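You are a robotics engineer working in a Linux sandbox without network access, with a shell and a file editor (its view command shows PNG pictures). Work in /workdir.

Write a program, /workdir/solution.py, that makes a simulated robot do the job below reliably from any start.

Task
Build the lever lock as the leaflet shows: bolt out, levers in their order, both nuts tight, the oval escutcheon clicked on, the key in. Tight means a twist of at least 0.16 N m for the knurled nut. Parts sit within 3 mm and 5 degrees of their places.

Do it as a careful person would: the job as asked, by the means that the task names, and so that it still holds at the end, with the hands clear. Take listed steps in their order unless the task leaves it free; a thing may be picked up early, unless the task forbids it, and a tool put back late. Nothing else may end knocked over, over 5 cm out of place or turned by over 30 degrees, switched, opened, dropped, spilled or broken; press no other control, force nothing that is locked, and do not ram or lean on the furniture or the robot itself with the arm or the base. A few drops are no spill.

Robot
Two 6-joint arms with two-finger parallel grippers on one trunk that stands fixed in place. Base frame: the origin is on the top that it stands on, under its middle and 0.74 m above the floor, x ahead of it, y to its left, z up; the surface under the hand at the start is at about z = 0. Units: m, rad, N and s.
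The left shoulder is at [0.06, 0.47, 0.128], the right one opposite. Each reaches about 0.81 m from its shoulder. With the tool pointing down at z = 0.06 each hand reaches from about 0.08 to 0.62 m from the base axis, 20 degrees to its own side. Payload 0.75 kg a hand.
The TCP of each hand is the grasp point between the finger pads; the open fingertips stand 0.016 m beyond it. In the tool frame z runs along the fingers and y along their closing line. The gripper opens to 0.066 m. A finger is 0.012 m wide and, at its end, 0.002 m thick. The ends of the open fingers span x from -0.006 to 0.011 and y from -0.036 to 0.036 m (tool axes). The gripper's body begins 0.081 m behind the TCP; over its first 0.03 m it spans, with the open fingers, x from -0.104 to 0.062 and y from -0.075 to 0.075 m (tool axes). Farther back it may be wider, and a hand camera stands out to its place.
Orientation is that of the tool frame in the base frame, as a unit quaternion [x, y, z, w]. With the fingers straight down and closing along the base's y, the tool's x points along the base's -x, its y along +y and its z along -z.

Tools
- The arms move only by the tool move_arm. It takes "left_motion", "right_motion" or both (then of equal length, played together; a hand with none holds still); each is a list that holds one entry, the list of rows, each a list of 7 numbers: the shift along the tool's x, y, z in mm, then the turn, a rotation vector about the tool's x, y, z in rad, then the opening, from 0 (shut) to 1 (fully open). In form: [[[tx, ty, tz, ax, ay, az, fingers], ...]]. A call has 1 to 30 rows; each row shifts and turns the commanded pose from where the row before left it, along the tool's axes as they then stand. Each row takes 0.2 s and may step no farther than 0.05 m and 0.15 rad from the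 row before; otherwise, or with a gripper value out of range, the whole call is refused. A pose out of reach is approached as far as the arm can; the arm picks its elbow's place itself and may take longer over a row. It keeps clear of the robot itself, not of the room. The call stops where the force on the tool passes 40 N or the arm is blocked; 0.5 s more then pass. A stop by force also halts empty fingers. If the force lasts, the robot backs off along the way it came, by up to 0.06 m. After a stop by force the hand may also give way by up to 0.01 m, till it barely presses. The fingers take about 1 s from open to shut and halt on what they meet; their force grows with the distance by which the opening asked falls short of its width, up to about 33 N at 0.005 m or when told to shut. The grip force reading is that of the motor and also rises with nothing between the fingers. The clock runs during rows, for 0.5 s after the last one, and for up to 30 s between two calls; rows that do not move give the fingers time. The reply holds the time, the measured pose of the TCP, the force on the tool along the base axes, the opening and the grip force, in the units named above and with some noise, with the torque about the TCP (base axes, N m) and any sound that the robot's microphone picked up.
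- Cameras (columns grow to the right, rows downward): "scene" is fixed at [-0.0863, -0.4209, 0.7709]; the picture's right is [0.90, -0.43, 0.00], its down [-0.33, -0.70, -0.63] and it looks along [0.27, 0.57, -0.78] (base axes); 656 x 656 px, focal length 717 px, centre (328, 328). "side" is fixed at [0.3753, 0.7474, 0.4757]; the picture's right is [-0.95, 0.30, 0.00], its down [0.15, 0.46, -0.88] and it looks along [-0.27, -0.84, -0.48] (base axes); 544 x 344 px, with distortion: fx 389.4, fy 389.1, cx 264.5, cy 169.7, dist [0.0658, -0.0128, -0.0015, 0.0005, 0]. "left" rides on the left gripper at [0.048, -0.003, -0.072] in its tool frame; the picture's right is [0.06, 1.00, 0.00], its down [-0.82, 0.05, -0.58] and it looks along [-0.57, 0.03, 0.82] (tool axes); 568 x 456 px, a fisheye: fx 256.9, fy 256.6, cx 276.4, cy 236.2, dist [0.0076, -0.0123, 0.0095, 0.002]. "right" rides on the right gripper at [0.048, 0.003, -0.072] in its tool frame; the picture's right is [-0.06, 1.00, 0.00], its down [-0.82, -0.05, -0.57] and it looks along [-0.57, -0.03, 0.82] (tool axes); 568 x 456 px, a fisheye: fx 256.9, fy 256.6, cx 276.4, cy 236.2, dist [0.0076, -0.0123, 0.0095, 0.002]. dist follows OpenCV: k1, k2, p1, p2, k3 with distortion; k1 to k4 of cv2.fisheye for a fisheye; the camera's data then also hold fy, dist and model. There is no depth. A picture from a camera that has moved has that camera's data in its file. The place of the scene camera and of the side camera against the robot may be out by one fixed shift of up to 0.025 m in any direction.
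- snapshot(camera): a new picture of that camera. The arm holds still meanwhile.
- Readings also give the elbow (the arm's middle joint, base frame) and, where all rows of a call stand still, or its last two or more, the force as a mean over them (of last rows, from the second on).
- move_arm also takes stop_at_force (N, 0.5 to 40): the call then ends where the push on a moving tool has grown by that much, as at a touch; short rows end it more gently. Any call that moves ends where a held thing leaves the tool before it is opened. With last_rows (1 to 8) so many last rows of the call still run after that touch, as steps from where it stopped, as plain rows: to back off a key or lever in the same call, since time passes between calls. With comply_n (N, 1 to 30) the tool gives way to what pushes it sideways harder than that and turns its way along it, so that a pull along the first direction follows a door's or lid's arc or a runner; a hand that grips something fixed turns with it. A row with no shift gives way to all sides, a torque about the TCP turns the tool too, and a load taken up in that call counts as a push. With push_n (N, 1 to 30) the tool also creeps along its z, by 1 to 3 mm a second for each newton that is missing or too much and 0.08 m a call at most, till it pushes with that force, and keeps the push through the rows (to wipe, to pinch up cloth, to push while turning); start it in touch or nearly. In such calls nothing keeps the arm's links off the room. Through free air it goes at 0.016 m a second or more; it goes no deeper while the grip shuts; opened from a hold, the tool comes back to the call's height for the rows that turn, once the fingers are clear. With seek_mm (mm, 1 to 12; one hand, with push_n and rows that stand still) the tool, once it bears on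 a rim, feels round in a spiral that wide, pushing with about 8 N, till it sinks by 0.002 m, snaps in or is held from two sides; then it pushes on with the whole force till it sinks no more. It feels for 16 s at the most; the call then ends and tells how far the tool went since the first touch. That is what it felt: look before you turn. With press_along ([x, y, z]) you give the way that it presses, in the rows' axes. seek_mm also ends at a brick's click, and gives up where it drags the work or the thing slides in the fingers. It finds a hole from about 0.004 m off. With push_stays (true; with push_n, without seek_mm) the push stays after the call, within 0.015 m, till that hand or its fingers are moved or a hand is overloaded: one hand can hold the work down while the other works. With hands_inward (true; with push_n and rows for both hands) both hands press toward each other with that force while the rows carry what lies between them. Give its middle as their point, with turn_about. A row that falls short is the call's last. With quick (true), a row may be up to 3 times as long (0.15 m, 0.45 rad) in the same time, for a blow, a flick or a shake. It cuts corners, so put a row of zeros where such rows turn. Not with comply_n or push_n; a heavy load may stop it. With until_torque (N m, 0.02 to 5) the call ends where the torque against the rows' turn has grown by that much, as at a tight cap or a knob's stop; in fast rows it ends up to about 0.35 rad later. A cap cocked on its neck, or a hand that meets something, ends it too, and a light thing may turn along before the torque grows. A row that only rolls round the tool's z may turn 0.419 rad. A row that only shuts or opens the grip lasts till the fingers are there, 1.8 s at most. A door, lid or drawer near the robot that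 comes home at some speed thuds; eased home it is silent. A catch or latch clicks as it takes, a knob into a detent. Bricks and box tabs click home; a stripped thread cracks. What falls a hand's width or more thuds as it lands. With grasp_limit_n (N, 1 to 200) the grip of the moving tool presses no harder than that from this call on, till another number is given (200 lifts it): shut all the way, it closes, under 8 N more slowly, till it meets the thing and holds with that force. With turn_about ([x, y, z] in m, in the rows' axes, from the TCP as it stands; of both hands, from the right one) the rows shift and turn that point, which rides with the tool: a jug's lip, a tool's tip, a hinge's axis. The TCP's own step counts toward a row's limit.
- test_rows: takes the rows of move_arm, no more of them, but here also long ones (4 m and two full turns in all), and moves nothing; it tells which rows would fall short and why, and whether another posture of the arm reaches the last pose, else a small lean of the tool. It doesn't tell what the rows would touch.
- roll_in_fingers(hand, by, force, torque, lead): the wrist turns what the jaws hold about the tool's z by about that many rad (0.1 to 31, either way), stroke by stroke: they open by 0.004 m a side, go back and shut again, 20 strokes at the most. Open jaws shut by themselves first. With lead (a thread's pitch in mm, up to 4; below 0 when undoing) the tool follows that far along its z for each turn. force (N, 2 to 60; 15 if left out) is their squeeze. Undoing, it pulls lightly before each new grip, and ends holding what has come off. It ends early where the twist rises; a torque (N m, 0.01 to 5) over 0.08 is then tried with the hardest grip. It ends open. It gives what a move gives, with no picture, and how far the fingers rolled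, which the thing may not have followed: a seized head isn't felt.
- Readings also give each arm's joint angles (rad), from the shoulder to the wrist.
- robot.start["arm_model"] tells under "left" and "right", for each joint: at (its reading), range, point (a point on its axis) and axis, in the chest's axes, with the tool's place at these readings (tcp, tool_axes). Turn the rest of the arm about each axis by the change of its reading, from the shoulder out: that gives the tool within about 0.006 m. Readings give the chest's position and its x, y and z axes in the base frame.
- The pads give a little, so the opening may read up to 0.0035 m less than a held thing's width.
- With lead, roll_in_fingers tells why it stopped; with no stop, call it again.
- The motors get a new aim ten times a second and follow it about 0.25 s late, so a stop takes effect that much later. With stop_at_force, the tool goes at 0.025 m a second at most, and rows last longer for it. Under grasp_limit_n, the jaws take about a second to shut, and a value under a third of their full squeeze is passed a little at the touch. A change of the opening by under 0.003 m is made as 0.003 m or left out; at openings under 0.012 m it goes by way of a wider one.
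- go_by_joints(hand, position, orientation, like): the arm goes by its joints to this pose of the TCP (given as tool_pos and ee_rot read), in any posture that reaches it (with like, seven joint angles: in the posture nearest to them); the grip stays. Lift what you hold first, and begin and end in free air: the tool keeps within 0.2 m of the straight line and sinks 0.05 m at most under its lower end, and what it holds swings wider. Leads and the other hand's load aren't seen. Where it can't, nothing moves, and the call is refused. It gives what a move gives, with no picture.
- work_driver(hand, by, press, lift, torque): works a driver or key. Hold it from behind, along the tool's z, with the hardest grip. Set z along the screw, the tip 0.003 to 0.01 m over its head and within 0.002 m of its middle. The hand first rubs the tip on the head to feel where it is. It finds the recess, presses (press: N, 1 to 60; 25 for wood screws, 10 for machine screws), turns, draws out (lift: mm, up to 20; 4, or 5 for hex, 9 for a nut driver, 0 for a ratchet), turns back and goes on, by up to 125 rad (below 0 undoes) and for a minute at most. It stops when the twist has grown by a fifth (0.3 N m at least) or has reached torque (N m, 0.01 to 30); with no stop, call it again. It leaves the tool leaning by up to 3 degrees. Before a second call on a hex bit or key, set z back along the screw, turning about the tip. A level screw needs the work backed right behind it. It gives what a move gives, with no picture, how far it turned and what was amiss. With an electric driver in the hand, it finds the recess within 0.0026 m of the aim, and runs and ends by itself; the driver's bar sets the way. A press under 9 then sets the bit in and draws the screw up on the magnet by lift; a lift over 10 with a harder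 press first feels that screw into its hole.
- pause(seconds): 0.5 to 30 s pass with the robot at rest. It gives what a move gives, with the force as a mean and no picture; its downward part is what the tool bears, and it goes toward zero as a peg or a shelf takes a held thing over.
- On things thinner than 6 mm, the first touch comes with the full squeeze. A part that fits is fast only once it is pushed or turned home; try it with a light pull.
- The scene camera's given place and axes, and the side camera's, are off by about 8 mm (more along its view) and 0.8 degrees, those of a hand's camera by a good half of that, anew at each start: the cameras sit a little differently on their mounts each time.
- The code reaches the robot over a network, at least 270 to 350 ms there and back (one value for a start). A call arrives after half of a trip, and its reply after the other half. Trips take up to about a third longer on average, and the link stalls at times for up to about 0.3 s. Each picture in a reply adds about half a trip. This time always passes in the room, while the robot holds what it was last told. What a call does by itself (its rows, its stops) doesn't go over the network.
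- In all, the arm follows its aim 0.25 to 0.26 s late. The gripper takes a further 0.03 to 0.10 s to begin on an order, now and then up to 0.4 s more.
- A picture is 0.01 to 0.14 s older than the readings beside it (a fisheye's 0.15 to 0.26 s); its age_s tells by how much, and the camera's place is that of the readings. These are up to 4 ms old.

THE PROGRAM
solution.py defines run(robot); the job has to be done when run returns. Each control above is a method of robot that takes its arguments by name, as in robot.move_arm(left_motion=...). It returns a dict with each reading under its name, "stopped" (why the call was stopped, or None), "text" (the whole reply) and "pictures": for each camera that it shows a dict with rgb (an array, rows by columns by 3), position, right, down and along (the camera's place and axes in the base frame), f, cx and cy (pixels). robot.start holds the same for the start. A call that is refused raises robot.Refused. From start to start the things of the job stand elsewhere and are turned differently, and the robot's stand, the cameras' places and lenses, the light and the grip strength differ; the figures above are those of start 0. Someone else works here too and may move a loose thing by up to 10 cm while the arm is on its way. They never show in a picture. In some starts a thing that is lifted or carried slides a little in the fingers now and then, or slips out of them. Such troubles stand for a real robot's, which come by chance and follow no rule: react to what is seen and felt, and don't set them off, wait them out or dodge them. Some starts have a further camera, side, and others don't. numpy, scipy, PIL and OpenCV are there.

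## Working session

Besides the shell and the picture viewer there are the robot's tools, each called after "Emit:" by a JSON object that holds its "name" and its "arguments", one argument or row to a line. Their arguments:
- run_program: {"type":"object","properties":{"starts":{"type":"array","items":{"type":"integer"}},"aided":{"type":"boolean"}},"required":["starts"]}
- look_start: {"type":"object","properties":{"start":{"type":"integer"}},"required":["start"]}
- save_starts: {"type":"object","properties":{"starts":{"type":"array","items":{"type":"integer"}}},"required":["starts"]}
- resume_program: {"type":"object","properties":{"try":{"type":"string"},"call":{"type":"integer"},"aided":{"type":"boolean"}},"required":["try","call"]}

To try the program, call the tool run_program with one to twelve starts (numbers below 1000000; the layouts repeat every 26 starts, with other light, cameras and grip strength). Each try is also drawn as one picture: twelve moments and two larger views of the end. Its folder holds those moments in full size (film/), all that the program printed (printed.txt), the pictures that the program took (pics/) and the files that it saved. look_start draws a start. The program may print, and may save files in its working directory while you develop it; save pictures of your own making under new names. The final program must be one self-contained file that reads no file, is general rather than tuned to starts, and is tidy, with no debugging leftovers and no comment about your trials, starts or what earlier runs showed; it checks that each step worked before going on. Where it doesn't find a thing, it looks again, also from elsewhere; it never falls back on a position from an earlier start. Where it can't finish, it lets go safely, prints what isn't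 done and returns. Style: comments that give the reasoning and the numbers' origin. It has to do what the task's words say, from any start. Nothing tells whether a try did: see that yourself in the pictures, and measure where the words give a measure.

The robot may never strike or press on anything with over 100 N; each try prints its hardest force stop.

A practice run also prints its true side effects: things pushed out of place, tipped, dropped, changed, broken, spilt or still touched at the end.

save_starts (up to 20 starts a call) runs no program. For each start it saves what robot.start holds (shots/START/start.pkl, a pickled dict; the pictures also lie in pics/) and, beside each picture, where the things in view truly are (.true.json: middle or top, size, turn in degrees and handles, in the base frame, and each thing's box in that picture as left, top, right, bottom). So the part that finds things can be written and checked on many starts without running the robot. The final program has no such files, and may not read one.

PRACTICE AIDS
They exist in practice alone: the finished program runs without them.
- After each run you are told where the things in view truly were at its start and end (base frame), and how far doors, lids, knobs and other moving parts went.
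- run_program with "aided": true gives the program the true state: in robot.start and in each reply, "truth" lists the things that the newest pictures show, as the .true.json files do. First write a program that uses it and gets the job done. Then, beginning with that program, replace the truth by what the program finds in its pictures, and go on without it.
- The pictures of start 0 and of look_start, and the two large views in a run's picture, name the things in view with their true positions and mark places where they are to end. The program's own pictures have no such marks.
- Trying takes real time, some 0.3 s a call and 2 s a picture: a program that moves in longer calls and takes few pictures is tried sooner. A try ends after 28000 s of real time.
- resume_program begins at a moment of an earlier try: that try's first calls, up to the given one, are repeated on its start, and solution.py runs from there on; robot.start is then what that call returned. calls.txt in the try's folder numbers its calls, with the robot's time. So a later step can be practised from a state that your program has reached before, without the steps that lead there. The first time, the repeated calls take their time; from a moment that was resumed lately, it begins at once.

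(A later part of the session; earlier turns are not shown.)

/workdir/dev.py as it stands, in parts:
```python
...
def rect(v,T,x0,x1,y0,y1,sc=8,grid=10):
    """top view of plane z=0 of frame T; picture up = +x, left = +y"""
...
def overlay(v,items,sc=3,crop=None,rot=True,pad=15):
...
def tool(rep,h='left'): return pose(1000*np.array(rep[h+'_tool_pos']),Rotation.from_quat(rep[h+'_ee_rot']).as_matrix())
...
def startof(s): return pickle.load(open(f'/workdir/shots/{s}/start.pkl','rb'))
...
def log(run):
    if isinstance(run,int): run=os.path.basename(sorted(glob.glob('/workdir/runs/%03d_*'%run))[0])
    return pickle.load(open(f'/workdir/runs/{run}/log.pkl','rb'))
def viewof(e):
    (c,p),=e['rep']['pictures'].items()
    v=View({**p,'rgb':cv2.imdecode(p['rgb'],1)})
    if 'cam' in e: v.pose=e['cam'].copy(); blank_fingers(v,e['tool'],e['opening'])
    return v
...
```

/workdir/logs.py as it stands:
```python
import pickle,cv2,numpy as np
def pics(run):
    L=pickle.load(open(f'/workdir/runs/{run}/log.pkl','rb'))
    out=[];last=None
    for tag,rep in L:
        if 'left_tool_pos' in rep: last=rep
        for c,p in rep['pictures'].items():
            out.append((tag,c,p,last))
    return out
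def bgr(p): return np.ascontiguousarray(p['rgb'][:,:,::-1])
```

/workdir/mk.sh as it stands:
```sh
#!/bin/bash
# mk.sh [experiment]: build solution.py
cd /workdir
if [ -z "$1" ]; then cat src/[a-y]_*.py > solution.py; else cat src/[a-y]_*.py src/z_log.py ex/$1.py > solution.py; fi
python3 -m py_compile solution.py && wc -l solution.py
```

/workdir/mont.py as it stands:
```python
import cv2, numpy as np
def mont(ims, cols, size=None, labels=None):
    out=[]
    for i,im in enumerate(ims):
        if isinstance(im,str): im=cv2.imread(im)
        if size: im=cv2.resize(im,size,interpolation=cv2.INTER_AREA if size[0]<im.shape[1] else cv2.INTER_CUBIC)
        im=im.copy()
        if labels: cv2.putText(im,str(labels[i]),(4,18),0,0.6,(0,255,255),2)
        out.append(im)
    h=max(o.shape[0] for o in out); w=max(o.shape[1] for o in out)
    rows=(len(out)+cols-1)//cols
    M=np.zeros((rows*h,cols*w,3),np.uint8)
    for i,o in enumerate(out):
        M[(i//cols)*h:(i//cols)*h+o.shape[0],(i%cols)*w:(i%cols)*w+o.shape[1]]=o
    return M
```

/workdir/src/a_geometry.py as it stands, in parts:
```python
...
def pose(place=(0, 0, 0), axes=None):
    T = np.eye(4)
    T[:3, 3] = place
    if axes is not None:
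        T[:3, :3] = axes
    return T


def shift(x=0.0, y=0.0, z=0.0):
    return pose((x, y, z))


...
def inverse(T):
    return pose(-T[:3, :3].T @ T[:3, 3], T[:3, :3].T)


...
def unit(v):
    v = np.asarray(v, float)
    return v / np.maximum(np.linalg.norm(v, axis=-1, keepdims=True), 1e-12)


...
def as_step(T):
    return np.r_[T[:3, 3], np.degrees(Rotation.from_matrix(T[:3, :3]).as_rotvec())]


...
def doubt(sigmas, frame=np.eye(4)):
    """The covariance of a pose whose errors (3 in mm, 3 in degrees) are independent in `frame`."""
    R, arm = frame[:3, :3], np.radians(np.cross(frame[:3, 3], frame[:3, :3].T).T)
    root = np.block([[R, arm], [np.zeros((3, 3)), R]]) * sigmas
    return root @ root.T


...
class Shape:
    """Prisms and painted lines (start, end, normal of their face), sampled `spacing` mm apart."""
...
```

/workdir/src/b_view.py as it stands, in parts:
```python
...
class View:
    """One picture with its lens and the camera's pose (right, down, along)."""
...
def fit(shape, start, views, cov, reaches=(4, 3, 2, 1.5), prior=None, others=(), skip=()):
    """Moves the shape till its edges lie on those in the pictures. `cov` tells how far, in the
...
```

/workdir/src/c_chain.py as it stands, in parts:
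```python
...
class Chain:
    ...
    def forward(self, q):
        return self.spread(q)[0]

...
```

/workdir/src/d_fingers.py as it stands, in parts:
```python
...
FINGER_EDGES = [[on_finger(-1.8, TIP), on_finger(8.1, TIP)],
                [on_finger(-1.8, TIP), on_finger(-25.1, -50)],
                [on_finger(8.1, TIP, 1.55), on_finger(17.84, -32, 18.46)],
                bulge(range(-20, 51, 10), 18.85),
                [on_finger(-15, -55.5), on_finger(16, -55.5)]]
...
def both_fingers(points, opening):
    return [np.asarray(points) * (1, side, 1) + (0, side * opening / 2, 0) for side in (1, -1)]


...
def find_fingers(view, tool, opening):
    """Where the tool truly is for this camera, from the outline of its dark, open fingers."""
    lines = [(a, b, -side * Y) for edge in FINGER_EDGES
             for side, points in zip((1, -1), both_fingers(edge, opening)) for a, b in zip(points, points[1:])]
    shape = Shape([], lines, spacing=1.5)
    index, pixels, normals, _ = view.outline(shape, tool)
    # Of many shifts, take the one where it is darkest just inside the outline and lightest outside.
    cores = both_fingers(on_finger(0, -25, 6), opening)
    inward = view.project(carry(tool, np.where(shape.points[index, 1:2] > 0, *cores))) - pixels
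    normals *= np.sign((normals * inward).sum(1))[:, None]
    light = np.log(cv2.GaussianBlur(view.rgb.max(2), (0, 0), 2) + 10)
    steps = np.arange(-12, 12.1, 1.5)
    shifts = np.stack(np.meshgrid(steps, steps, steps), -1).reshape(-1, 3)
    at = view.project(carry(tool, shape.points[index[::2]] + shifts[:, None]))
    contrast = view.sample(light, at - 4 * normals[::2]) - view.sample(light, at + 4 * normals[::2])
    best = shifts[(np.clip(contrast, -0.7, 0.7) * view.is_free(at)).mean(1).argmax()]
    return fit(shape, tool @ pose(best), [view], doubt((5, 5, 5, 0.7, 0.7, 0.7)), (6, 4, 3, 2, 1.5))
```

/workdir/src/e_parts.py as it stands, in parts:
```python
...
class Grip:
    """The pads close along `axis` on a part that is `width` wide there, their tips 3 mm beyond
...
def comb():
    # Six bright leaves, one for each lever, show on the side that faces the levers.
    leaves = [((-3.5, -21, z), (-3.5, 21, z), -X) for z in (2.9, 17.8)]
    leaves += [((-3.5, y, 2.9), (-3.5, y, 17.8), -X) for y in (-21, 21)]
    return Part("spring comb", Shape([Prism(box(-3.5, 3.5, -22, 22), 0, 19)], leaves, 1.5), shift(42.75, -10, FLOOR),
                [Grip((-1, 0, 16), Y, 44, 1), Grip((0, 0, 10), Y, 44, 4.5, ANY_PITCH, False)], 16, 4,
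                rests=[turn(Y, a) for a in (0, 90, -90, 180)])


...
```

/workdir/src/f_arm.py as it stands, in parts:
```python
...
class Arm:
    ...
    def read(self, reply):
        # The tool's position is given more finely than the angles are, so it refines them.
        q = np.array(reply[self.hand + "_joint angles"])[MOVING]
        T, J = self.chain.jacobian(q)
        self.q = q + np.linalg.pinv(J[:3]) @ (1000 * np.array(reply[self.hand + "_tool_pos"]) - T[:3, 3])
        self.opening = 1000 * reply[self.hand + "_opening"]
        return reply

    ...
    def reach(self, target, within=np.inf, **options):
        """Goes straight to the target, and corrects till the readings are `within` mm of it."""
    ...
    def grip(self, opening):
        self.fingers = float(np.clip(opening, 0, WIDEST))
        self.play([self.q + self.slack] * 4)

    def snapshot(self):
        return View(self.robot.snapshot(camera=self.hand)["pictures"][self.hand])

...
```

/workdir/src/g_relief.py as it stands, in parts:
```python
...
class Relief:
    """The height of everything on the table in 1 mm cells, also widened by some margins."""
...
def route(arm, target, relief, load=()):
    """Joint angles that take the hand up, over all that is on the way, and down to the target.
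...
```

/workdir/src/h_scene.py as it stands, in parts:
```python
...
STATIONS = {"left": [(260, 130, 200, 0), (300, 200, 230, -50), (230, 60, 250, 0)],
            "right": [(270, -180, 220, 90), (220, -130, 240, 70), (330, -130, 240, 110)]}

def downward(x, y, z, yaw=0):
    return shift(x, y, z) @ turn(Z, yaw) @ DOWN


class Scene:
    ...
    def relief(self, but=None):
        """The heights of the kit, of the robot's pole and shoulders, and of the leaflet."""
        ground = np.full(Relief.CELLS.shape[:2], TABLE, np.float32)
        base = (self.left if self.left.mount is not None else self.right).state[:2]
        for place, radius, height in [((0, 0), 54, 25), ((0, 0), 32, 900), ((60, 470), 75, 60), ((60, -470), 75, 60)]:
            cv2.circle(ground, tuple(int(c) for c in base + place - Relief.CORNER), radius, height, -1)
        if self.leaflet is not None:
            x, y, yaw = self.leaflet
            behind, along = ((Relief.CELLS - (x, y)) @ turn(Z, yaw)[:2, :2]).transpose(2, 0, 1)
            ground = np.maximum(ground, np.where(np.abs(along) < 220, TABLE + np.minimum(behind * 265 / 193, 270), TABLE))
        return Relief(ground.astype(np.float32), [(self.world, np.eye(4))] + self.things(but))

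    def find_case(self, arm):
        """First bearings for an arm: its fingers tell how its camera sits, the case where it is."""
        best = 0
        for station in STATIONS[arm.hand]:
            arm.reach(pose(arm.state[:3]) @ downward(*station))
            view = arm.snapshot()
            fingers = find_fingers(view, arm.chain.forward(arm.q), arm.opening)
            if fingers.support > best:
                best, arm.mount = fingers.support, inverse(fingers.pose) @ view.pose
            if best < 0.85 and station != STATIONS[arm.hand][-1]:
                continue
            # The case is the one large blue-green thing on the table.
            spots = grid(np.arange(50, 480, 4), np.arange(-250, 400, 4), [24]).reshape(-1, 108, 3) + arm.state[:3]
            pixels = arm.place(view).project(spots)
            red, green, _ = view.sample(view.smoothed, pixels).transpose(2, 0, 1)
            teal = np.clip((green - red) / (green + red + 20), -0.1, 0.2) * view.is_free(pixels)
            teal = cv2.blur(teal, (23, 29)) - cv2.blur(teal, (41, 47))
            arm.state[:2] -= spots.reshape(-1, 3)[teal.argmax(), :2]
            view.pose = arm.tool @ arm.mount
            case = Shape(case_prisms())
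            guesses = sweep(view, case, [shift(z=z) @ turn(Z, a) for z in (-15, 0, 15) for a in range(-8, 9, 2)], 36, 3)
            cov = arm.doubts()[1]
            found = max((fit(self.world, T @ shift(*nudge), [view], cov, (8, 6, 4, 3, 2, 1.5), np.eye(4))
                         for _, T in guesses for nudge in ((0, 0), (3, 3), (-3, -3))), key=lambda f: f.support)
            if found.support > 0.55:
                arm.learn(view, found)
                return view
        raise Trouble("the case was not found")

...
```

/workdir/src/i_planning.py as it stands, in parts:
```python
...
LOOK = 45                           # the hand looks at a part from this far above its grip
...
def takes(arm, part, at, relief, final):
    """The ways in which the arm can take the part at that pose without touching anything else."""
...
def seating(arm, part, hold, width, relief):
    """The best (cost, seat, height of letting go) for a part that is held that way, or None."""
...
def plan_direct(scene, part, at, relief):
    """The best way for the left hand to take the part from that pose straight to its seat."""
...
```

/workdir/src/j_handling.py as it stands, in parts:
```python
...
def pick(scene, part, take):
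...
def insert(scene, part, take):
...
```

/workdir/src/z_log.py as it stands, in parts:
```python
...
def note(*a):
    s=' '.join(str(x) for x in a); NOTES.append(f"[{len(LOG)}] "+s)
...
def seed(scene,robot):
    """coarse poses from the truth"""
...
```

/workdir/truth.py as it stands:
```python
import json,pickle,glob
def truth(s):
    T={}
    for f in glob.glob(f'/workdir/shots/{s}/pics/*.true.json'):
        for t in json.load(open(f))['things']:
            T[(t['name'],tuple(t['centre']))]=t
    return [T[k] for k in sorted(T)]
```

```bash
cd /workdir && cat > t.py <<'E'
from dev import *
L=log(11); last=None; ims=[]
for i,e in enumerate(L):
    if e['kind']!='snapshot': last=e['rep']; continue
    h=e['args']['camera']; e=dict(e); e.pop('cam',0); v=viewof(e); T=tool(last,h); o=last[h+'_opening']*1000
    f=find_fingers(v,T,o)
    lines = [(a, b, -side * Y) for edge in FINGER_EDGES for side, points in zip((1, -1), both_fingers(edge, o)) for a, b in zip(points, points[1:])]
    if i in (7,14): v.rgb=255*(v.rgb/255)**0.6; ims.append(overlay(v,[(Shape([],lines,1.5),f.pose)],3,(0,170,568,456)))
cv2.imwrite('v/a.png',mont(ims,1))
for run in ('008_start0','005_start2'):
    P=pics(run)
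    A=np.array([as_step(inverse(tool(l,c))@View(p).pose) for t,c,p,l in P if c=='left']); print(run,A.mean(0),A.std(0)); print(A[:12,:3].T)
for s in range(12):
    st=startof(s); print(s,[as_step(inverse(tool(st,h))@View(st['pictures'][h]).pose) for h in ('left','right')])
E
python3 t.py
```

```text
008_start0 [ 48.07  -3.62 -71.29 -28.02 -26.5   83.66] [0.21 0.22 0.21 0.08 0.06 0.05]
[[ 48.    47.89  47.96  47.85  47.98  47.8   47.93  48.12  48.17  47.95  48.12  48.08]
 [ -3.37  -3.74  -3.43  -4.04  -3.89  -3.52  -3.96  -3.63  -3.75  -3.56  -3.85  -3.55]
 [-70.62 -71.15 -71.3  -71.13 -71.76 -71.1  -71.42 -71.4  -71.61 -71.34 -71.36 -71.17]]
005_start2 [ 46.74  -3.13 -71.19 -28.13 -26.47  83.61] [0.83 0.96 0.41 0.08 0.09 0.07]
[[ 46.56  46.2   46.61  46.49  47.36  49.09  48.3   46.99  46.75  47.66  46.02  46.52]
 [ -3.56  -3.9   -1.84  -1.26  -1.57  -1.42  -2.15  -2.04  -3.92  -4.14  -3.35  -3.7 ]
 [-70.7  -70.5  -71.96 -72.03 -71.   -71.01 -71.13 -70.88 -70.78 -71.32 -71.65 -71.22]]
0 [array([ 46.79,  -3.4 , -71.32, -28.05, -26.58,  83.62]), array([ 48.37,   2.86, -71.  , -26.96, -28.52,  90.27])]
1 [array([ 46.78,  -4.17, -71.3 , -28.14, -26.51,  83.58]), array([ 48.47,   4.01, -70.6 , -26.94, -28.5 ,  90.2 ])]
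2 [array([ 46.4 ,  -3.59, -71.41, -28.16, -26.5 ,  83.6 ]), array([ 48.68,   3.52, -70.91, -26.87, -28.55,  90.22])]
3 [array([ 46.79,  -3.54, -71.  , -28.05, -26.45,  83.6 ]), array([ 48.57,   3.16, -70.9 , -26.94, -28.47,  90.23])]
4 [array([ 47.05,  -1.87, -71.48, -28.04, -26.41,  83.64]), array([ 47.4 ,   1.55, -70.97, -26.77, -28.52,  90.14])]
5 [array([ 47.79,  -4.18, -70.98, -28.12, -26.41,  83.74]), array([ 47.51,   4.05, -71.03, -26.8 , -28.62,  90.2 ])]
6 [array([ 47.54,  -2.03, -71.38, -28.18, -26.46,  83.5 ]), array([ 45.85,   1.77, -69.21, -26.94, -28.51,  90.23])]
7 [array([ 46.85,  -2.18, -71.48, -28.03, -26.4 ,  83.67]), array([ 48.09,   1.96, -71.07, -26.83, -28.52,  90.28])]
8 [array([ 46.42,  -3.46, -70.91, -28.18, -26.53,  83.65]), array([ 48.73,   3.17, -70.89, -26.92, -28.57,  90.13])]
9 [array([ 48.58,  -1.87, -70.75, -28.17, -26.45,  83.7 ]), array([ 46.55,   1.91, -71.16, -26.9 , -28.51,  90.21])]
10 [array([ 47.39,  -3.44, -70.99, -28.09, -26.34,  83.58]), array([ 47.78,   3.76, -71.01, -26.85, -28.4 ,  90.24])]
11 [array([ 47.35,  -1.59, -71.16, -28.1 , -26.47,  83.62]), array([ 47.04,   1.56, -70.88, -26.94, -28.47,  90.16])]
```

View /workdir/v/a.png

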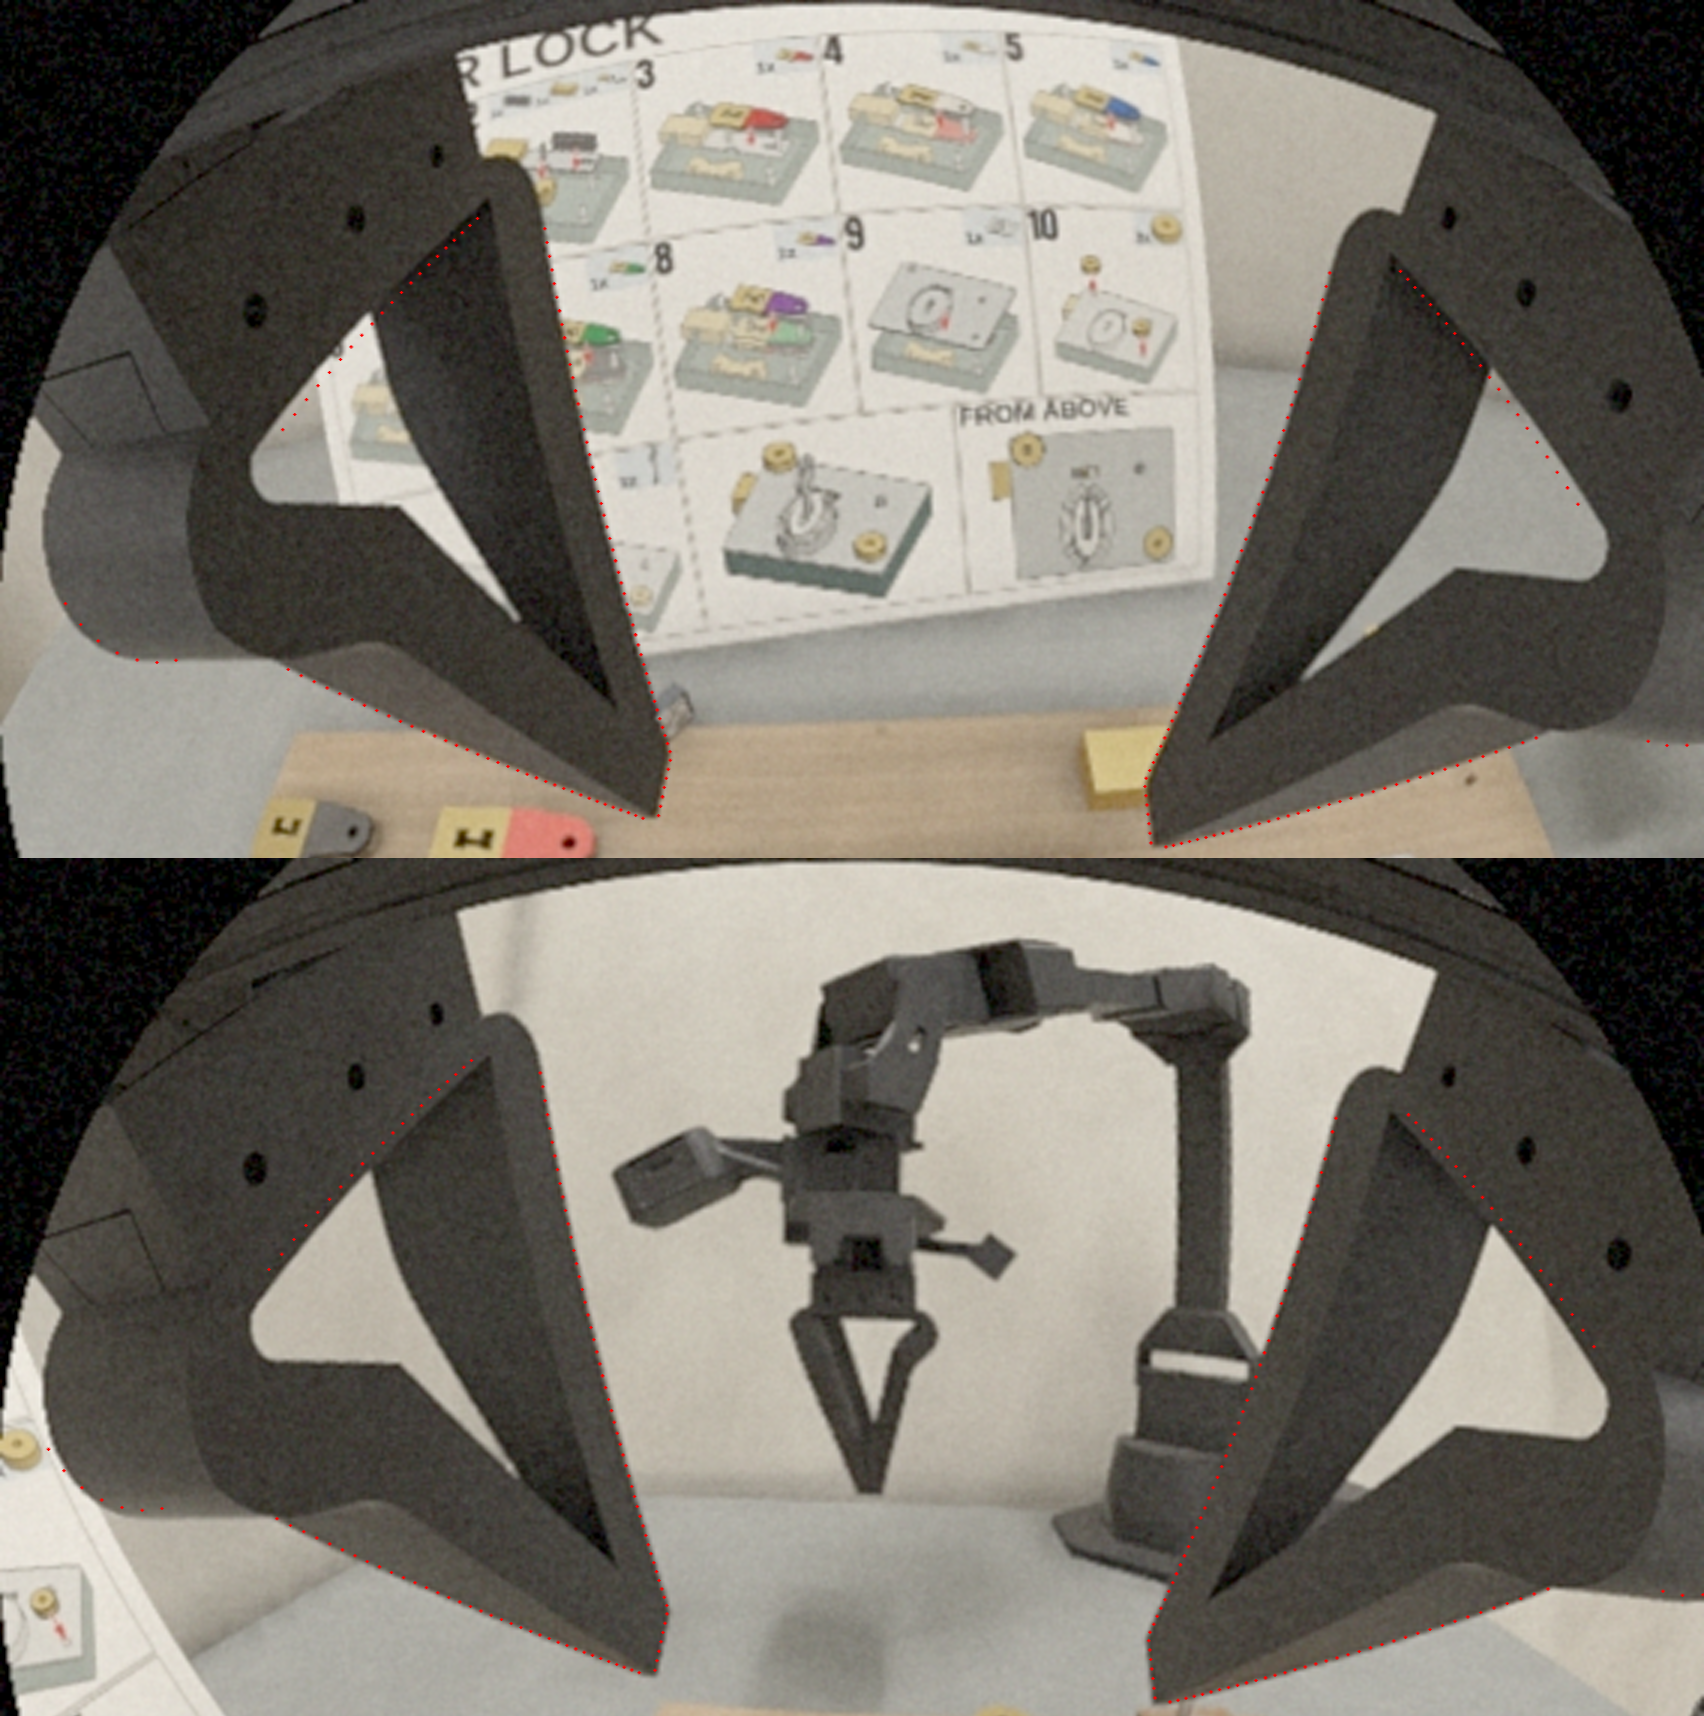

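```bash
cd /workdir && python3 - <<'E'
p='/workdir/src/d_fingers.py'; s=open(p).read()
a=s.index("    return fit(shape, tool @ pose(best)")
s=s[:a]+'''    # Only the edge at the fingers' root tells their distance, so the fit starts from several.
    cov = doubt((5, 5, 5, 0.7, 0.7, 0.7))
    first = fit(shape, tool @ pose(best), [view], cov, (6, 4, 3))
    return max((fit(shape, first.pose @ shift(-0.1 * z, 0, z), [view], cov, (6, 4, 3, 2, 1.5), tool)
                for z in np.arange(-4, 4.1, 0.8)), key=lambda found: found.support)
'''
open(p,'w').write(s)
E
cat > t.py <<'E'
from dev import *
import time
L=log(11); last=None; ims=[]
for i,e in enumerate(L):
    if e['kind']!='snapshot': last=e['rep']; continue
    h=e['args']['camera']; e=dict(e); e.pop('cam',0); v=viewof(e); T=tool(last,h); o=last[h+'_opening']*1000
    t=time.time(); f=find_fingers(v,T,o); print('   ',h,'%.2f'%f.support,as_step(inverse(f.pose)@v.pose),'%.1f'%(time.time()-t))
for s in range(26):
    st=startof(s); o=[]
    for h in ('left','right'):
        v=View(st['pictures'][h]); f=find_fingers(v,tool(st,h),66); o+=['%.2f'%f.support,as_step(inverse(f.pose)@v.pose)[:3]]
    print(s,*o)
E
python3 t.py
```

```text
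    right 0.95 [ 50.37   3.05 -69.84 -27.15 -28.62  90.17] 0.4
    right 0.96 [ 50.37   3.01 -69.84 -27.17 -28.59  90.17] 0.5
    left 0.95 [ 45.03   1.98 -76.43 -28.05 -26.52  83.24] 0.4
    left 0.91 [ 45.03   1.94 -76.46 -28.04 -26.49  83.23] 0.4
    left 0.93 [ 44.97   1.91 -76.46 -28.03 -26.45  83.23] 0.4
    left 0.89 [ 45.     2.06 -76.44 -27.99 -26.51  83.27] 0.3
    left 0.87 [ 44.98   2.04 -76.42 -27.99 -26.5   83.26] 0.4
    left 0.87 [ 44.97   2.05 -76.43 -27.97 -26.49  83.27] 0.3
0 0.94 [ 48.69  -3.36 -72.36] 0.94 [ 42.95   4.54 -60.94]
1 0.95 [ 43.3   -2.07 -68.14] 0.97 [ 49.97   1.65 -67.22]
2 0.94 [ 49.11  -5.42 -75.97] 0.96 [ 46.54  10.72 -71.95]
3 0.96 [ 45.94  -6.25 -69.93] 0.95 [ 53.56   1.31 -74.76]
4 0.96 [ 43.93  -6.76 -70.43] 0.96 [ 45.83   5.37 -68.93]
5 0.96 [ 44.63  -6.21 -68.52] 0.96 [ 43.14   0.62 -69.03]
6 0.95 [ 48.86  -2.44 -76.03] 0.90 [ 53.2    4.27 -80.61]
7 0.95 [ 48.62  -8.82 -77.03] 0.94 [ 45.95   9.79 -72.68]
8 0.94 [ 48.84  -1.97 -65.55] 0.95 [ 51.1    2.36 -75.02]
9 0.94 [ 45.04   2.14 -76.42] 0.96 [ 50.38   2.98 -69.82]
10 0.94 [ 46.75  -3.58 -79.46] 0.94 [ 52.24  -2.97 -80.69]
11 0.95 [ 50.34  -3.77 -74.38] 0.94 [ 51.71   4.99 -75.78]
12 0.95 [ 53.14  -0.11 -69.04] 0.95 [ 52.8    1.87 -75.38]
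13 0.96 [ 54.84  -0.96 -73.37] 0.96 [ 47.25  -0.22 -69.05]
14 0.94 [ 50.97  -3.96 -74.77] 0.96 [ 45.15   4.87 -67.51]
15 0.96 [ 47.03  -1.25 -64.08] 0.96 [ 48.99   4.46 -67.61]
16 0.95 [ 47.39  -4.22 -74.76] 0.97 [ 49.18   3.11 -64.12]
17 0.95 [ 51.03  -0.01 -69.68] 0.96 [ 47.05   5.3  -70.48]
18 0.96 [ 44.25  -4.23 -70.45] 0.94 [ 54.08   4.12 -69.33]
19 0.95 [ 45.42  -2.79 -65.78] 0.96 [ 51.52   1.84 -72.49]
20 0.96 [ 48.15  -5.06 -67.21] 0.95 [ 50.27  -3.42 -74.14]
21 0.96 [ 46.96  -7.15 -75.71] 0.96 [ 42.01   4.93 -60.48]
22 0.96 [ 44.95  -3.44 -72.59] 0.96 [ 39.39   4.12 -69.07]
23 0.95 [ 42.35   0.51 -66.42] 0.92 [ 47.     6.77 -77.91]
24 0.96 [ 49.9   -4.21 -63.82] 0.93 [ 47.03   5.98 -75.58]
25 0.95 [ 45.47  -4.67 -66.09] 0.95 [ 50.87   5.77 -72.19]
```

```bash
cd /workdir && python3 - <<'E'
p='/workdir/src/e_parts.py'; s=open(p).read()
s=s.replace("Grip((-1, 0, 16), Y, 44, 1)","Grip((-2.6, 0, 16), Y, 44, 1)")
open(p,'w').write(s)
p='/workdir/src/h_scene.py'; s=open(p).read()
a=s.index("        best = 0\n"); b=s.index("            # The case is the one")
s=s[:a]+'''        best = 0
        for station in STATIONS[arm.hand]:
            arm.reach(pose(arm.state[:3]) @ downward(*station))
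            view = arm.snapshot()
            fingers = find_fingers(view, arm.chain.forward(arm.q), arm.opening)
            if fingers.support > best:
                best, arm.mount = fingers.support, inverse(fingers.pose) @ view.pose
            if best < 0.85 and station != STATIONS[arm.hand][-1]:
                continue
'''+s[b:]
open(p,'w').write(s)
E
cat > t.py <<'E'
from dev import *
L=[e for e in log(11) if e['kind']=='snapshot']
ims=[]
for i in (1,):
    v=viewof(L[i]); d=unit(np.r_[(v.eye-(-261,-130,0))[:2],0]); F=pose((-261,-130,-12),np.array([Z,np.cross(d,Z),d]).T)
    ims.append(rect(v,F,-40,260,-100,100,2.5,20))
st=startof(0); v=View(st['pictures']['scene'])
for P in ((0,0,0),(60,470,0)):
    d=unit(np.r_[(v.eye-P)[:2],0]); F=pose(P,np.array([Z,np.cross(d,Z),d]).T); im=rect(v,F,-60,240,-130,130,2.5,20); ims.append((255*(im/255.)**0.6).astype(np.uint8))
cv2.imwrite('v/a.png',mont(ims,3))
E
python3 t.py
```

```text
(no output)
```

View /workdir/v/a.png

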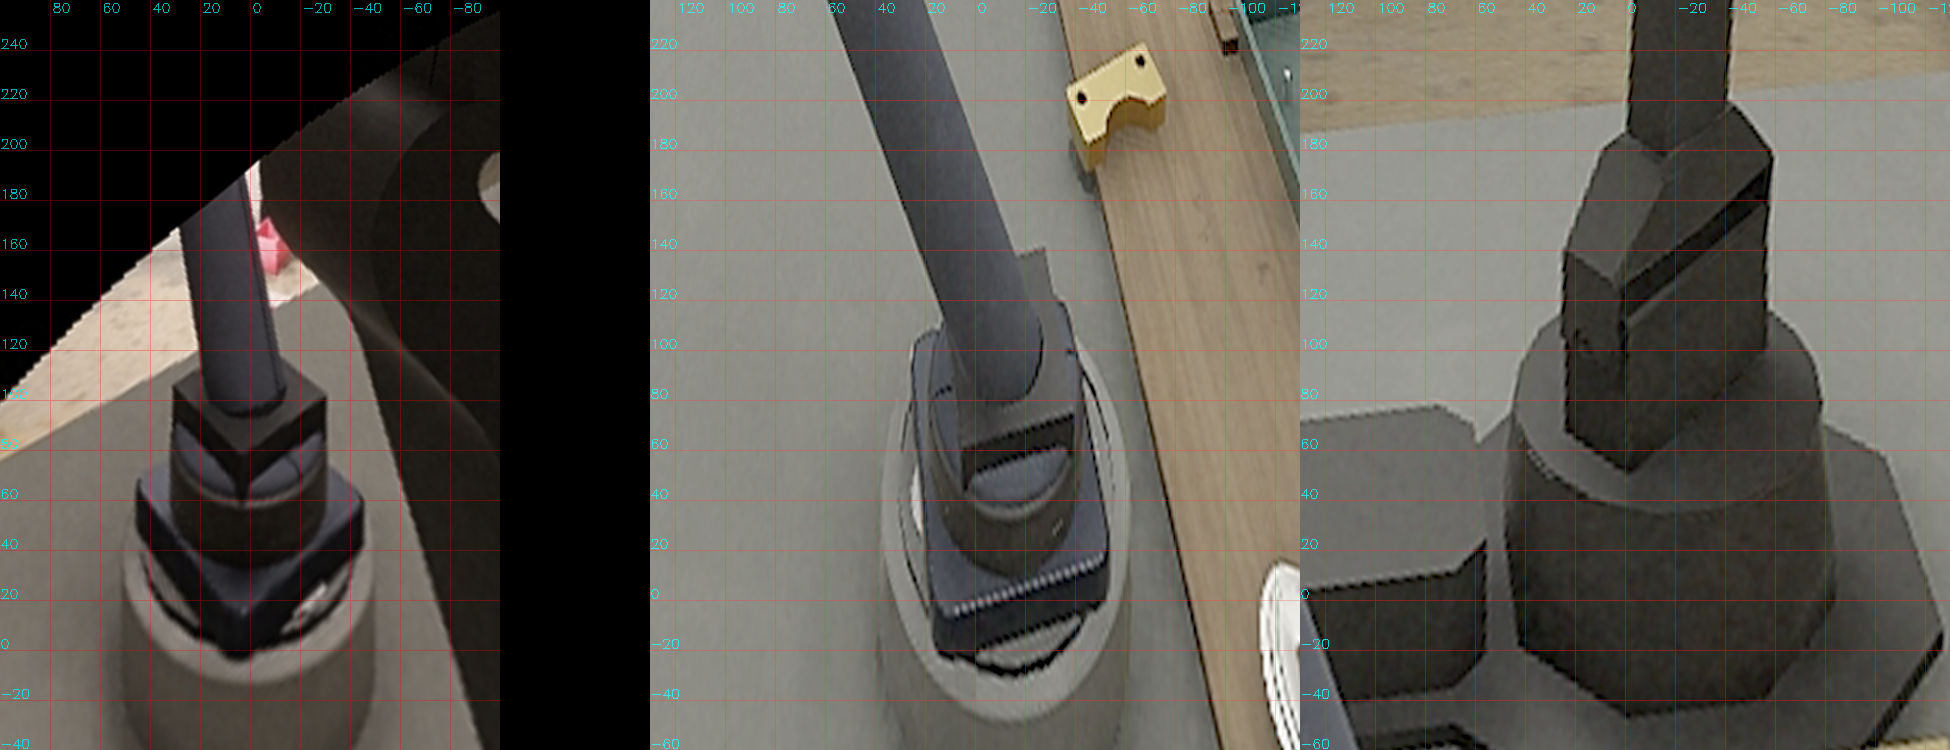

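```bash
cd /workdir && python3 - <<'E'
p='/workdir/src/h_scene.py'; s=open(p).read()
a=s.index("        for place, radius, height in"); b=s.index("        if self.leaflet is not")
s=s[:a]+'''        for place, radius, height in STANDS:
            cv2.circle(ground, tuple(int(c) for c in base + place - Relief.CORNER), radius, height, -1)
'''+s[b:]
s=s.replace('''

def downward''','''
# The robot's own pole and shoulders, as round steps: place in the base frame, radius, height.
STANDS = [((0, 0), 52, 45), ((0, 0), 33, 92), ((0, 0), 20, 900),
          *(((60, y), radius, height) for y in (470, -470) for radius, height in [(112, -4), (66, 70), (45, 170)])]


def downward''')
open(p,'w').write(s)
E
cat > ex/e1.py <<'E'
def work(robot):
    scene=Scene(robot); L,R=scene.left,scene.right
    R.reach(pose(R.state[:3])@downward(320,-430,200,0))
    scene.find_case(L); seed(scene,robot)
    for part in scene.parts[:6]:
        CTX['tag']=part.name; note('=====',part.name)
        take=plan_direct(scene,part,part.pose,scene.relief(part))
        note('take',take.cost,as_step(take.hold),take.opening)
        pick(scene,part,take); insert(scene,part,take)
E
./mk.sh e1
cat > t.py <<'E'
from dev import *
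import types,time
exec(open('src/z_log.py').read())
from truth import truth
for s,C in ((9,(261,130)),(11,(211,80))):
    st=startof(s); st['truth']=truth(s)
    R=types.SimpleNamespace(start=st); CTX['C']=np.array([*C,12.])
    sc=Scene(R)
    for a in (sc.left,sc.right): a.state[:3]=-CTX['C']; a.mount=inverse(tool(st,a.hand))@View(st['pictures'][a.hand]).pose
    seed(sc,R)
    for part in sc.parts:
        t=time.time(); rel=sc.relief(part); t1=time.time()-t
        k=plan_direct(sc,part,part.pose,rel)
        if k:
            s=seating(k.arm,part,k.hold,k.grip.width,rel); T=part.pose@k.alike@k.hold
            p=route(sc.left,shift(z=LOOK)@T,rel)
            print(part.name,'%.1f'%k.cost,as_step(k.hold),k.opening,'drop %.1f'%s[2],'%.2f %.2f'%(t1,time.time()-t),p and len(p))
        else: print(part.name,None,len(list(takes(sc.left,part,part.pose,rel,True))))
        part.pose=part.seat
E
python3 t.py
```

```text
1256 solution.py
spring comb 8.5 [  -5.75    0.     29.   -180.      0.      0.  ] 60 drop 2.3 0.05 0.13 32
ward block 7.3 [  7.15  -0.    23.     0.   180.     0.  ] 64 drop 0.0 0.06 0.14 48
bolt 8.0 [   0.    108.15   24.   -127.28  127.28    0.  ] 42 drop 0.0 0.03 0.11 38
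red lever 7.7 [  -2.5    59.15   14.2  -127.28  127.28    0.  ] 49.0 drop 4.6 0.03 0.10 32
white lever 6.9 [   0.4    59.15   14.2  -127.28  127.28    0.  ] 43.2 drop 2.2 0.03 0.10 46
blue lever 6.9 [  -1.05   59.15   14.2  -127.28  127.28    0.  ] 46.1 drop 2.1 0.03 0.11 46
black lever 6.9 [  -3.5    59.15   14.2  -127.28  127.28    0.  ] 51.0 drop 2.1 0.03 0.12 38
green lever None 0
purple lever 6.9 [  -1.8    59.15   14.2  -127.28  127.28    0.  ] 47.6 drop 2.1 0.04 0.12 40
cap 6.9 [ -19.65    7.9    21.   -180.      0.      0.  ] 53.8 drop 0.0 0.04 0.12 42
nut None 0
nut None 0
escutcheon 8.2 [  -3.15    0.     14.5  -180.      0.      0.  ] 49 drop 3.8 0.04 0.15 50
key 11.8 [  0.     0.32  81.37 119.27 119.27 -15.7 ] 44 drop 0.0 0.04 0.21 48
spring comb 8.5 [  -5.75    0.     29.   -180.      0.      0.  ] 60 drop 2.3 0.04 0.11 30
ward block 7.3 [  7.15   0.    23.     0.   180.     0.  ] 64 drop 0.0 0.04 0.13 46
bolt 8.0 [   0.    108.15   24.   -127.28  127.28    0.  ] 42 drop 0.0 0.04 0.13 32
red lever 7.8 [  -2.5    59.15   14.2  -127.28  127.28    0.  ] 49.0 drop 4.6 0.03 0.11 36
white lever 7.1 [   0.4    59.15   14.2  -127.28  127.28    0.  ] 43.2 drop 2.2 0.04 0.12 46
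blue lever 6.9 [  -1.05   59.15   14.2  -127.28  127.28    0.  ] 46.1 drop 2.1 0.04 0.13 50
black lever 6.9 [  -3.5    59.15   14.2  -127.28  127.28    0.  ] 51.0 drop 2.1 0.05 0.14 44
green lever 10.0 [ -0.3   52.85  14.2  127.28 127.28  -0.  ] 44.6 drop 2.1 0.06 0.15 54
purple lever 6.9 [  -1.8    59.15   14.2  -127.28  127.28    0.  ] 47.6 drop 2.1 0.05 0.12 42
cap 6.9 [ -19.65    7.9    21.   -180.      0.      0.  ] 53.8 drop 0.0 0.03 0.12 44
nut None 0
nut None 0
escutcheon 8.2 [  -3.15    0.     14.5  -180.      0.      0.  ] 49 drop 3.8 0.04 0.12 32
key 12.2 [  0.     4.88  80.46 107.28 107.28 -33.83] 44 drop 0.0 0.04 0.20 32
```

Emit:
{"name": "run_program", "arguments": {
  "starts": [9],
  "aided": true
}}

```text
start 9: the program ran to its end; ended at 424 s after 218 calls; force stops 0; side effects: none; picture: runs/012_start9/film.png
truly, at the start (base frame, m): lock bolt middle [0.355, -0.002, 0.025], turned -90.0 degrees; red-tipped lever middle [0.328, 0.276, 0.023], turned -90.0 degrees; white-tipped lever middle [0.181, 0.276, 0.023], turned -90.0 degrees; blue-tipped lever middle [0.254, 0.381, 0.023], turned -90.0 degrees; black-tipped lever middle [0.327, 0.381, 0.023], turned -90.0 degrees; green-tipped lever middle [0.18, 0.381, 0.023], turned -90.0 degrees; purple-tipped lever middle [0.253, 0.276, 0.023], turned -90.0 degrees; spring comb middle [0.379, 0.226, 0.022], turned -37.0 degrees; ward block middle [0.127, 0.295, 0.02], turned 89.0 degrees; lock cap middle [0.256, -0.02, 0.019], turned -90.0 degrees; six-lever key middle [0.183, -0.12, 0.054], turned -90.0 degrees; knurled nut middle [0.247, -0.144, 0.019], turned -118.0 degrees; knurled nut middle [0.416, -0.117, 0.007], turned -161.0 degrees; oval escutcheon middle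 [0.155, -0.005, 0.024], turned 0.0 degrees; lock leaflet middle [0.539, 0.182, 0.133], turned -83.0 degrees; lever lock case middle [0.261, 0.13, 0.03], turned -90.0 degrees
truly, at the end (base frame, m): lock bolt middle [0.283, 0.147, 0.028], turned -90.0 degrees; red-tipped lever middle [0.281, 0.122, 0.019], turned -89.0 degrees; white-tipped lever middle [0.284, 0.123, 0.022], turned -90.0 degrees; blue-tipped lever middle [0.282, 0.123, 0.024], turned -90.0 degrees; black-tipped lever middle [0.327, 0.381, 0.023], turned -90.0 degrees; green-tipped lever middle [0.18, 0.381, 0.023], turned -90.0 degrees; purple-tipped lever middle [0.253, 0.276, 0.023], turned -90.0 degrees; spring comb middle [0.304, 0.12, 0.025], turned -89.0 degrees; ward block middle [0.232, 0.139, 0.023], turned -90.0 degrees; lock cap middle [0.256, -0.02, 0.019], turned -90.0 degrees; six-lever key middle [0.184, -0.12, 0.054], turned -90.0 degrees; knurled nut middle [0.247, -0.144, 0.019], turned -118.0 degrees; knurled nut middle [0.416, -0.117, 0.007], turned -161.0 degrees; oval escutcheon middle [0.155, -0.005, 0.024], turned 0.0 degrees; lever lock case middle [0.261, 0.13, 0.03], turned -90.0 degrees; lock kit board middle [0.255, 0.13, 0.019], turned -90.0 degrees
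calls 218 secs 587
```

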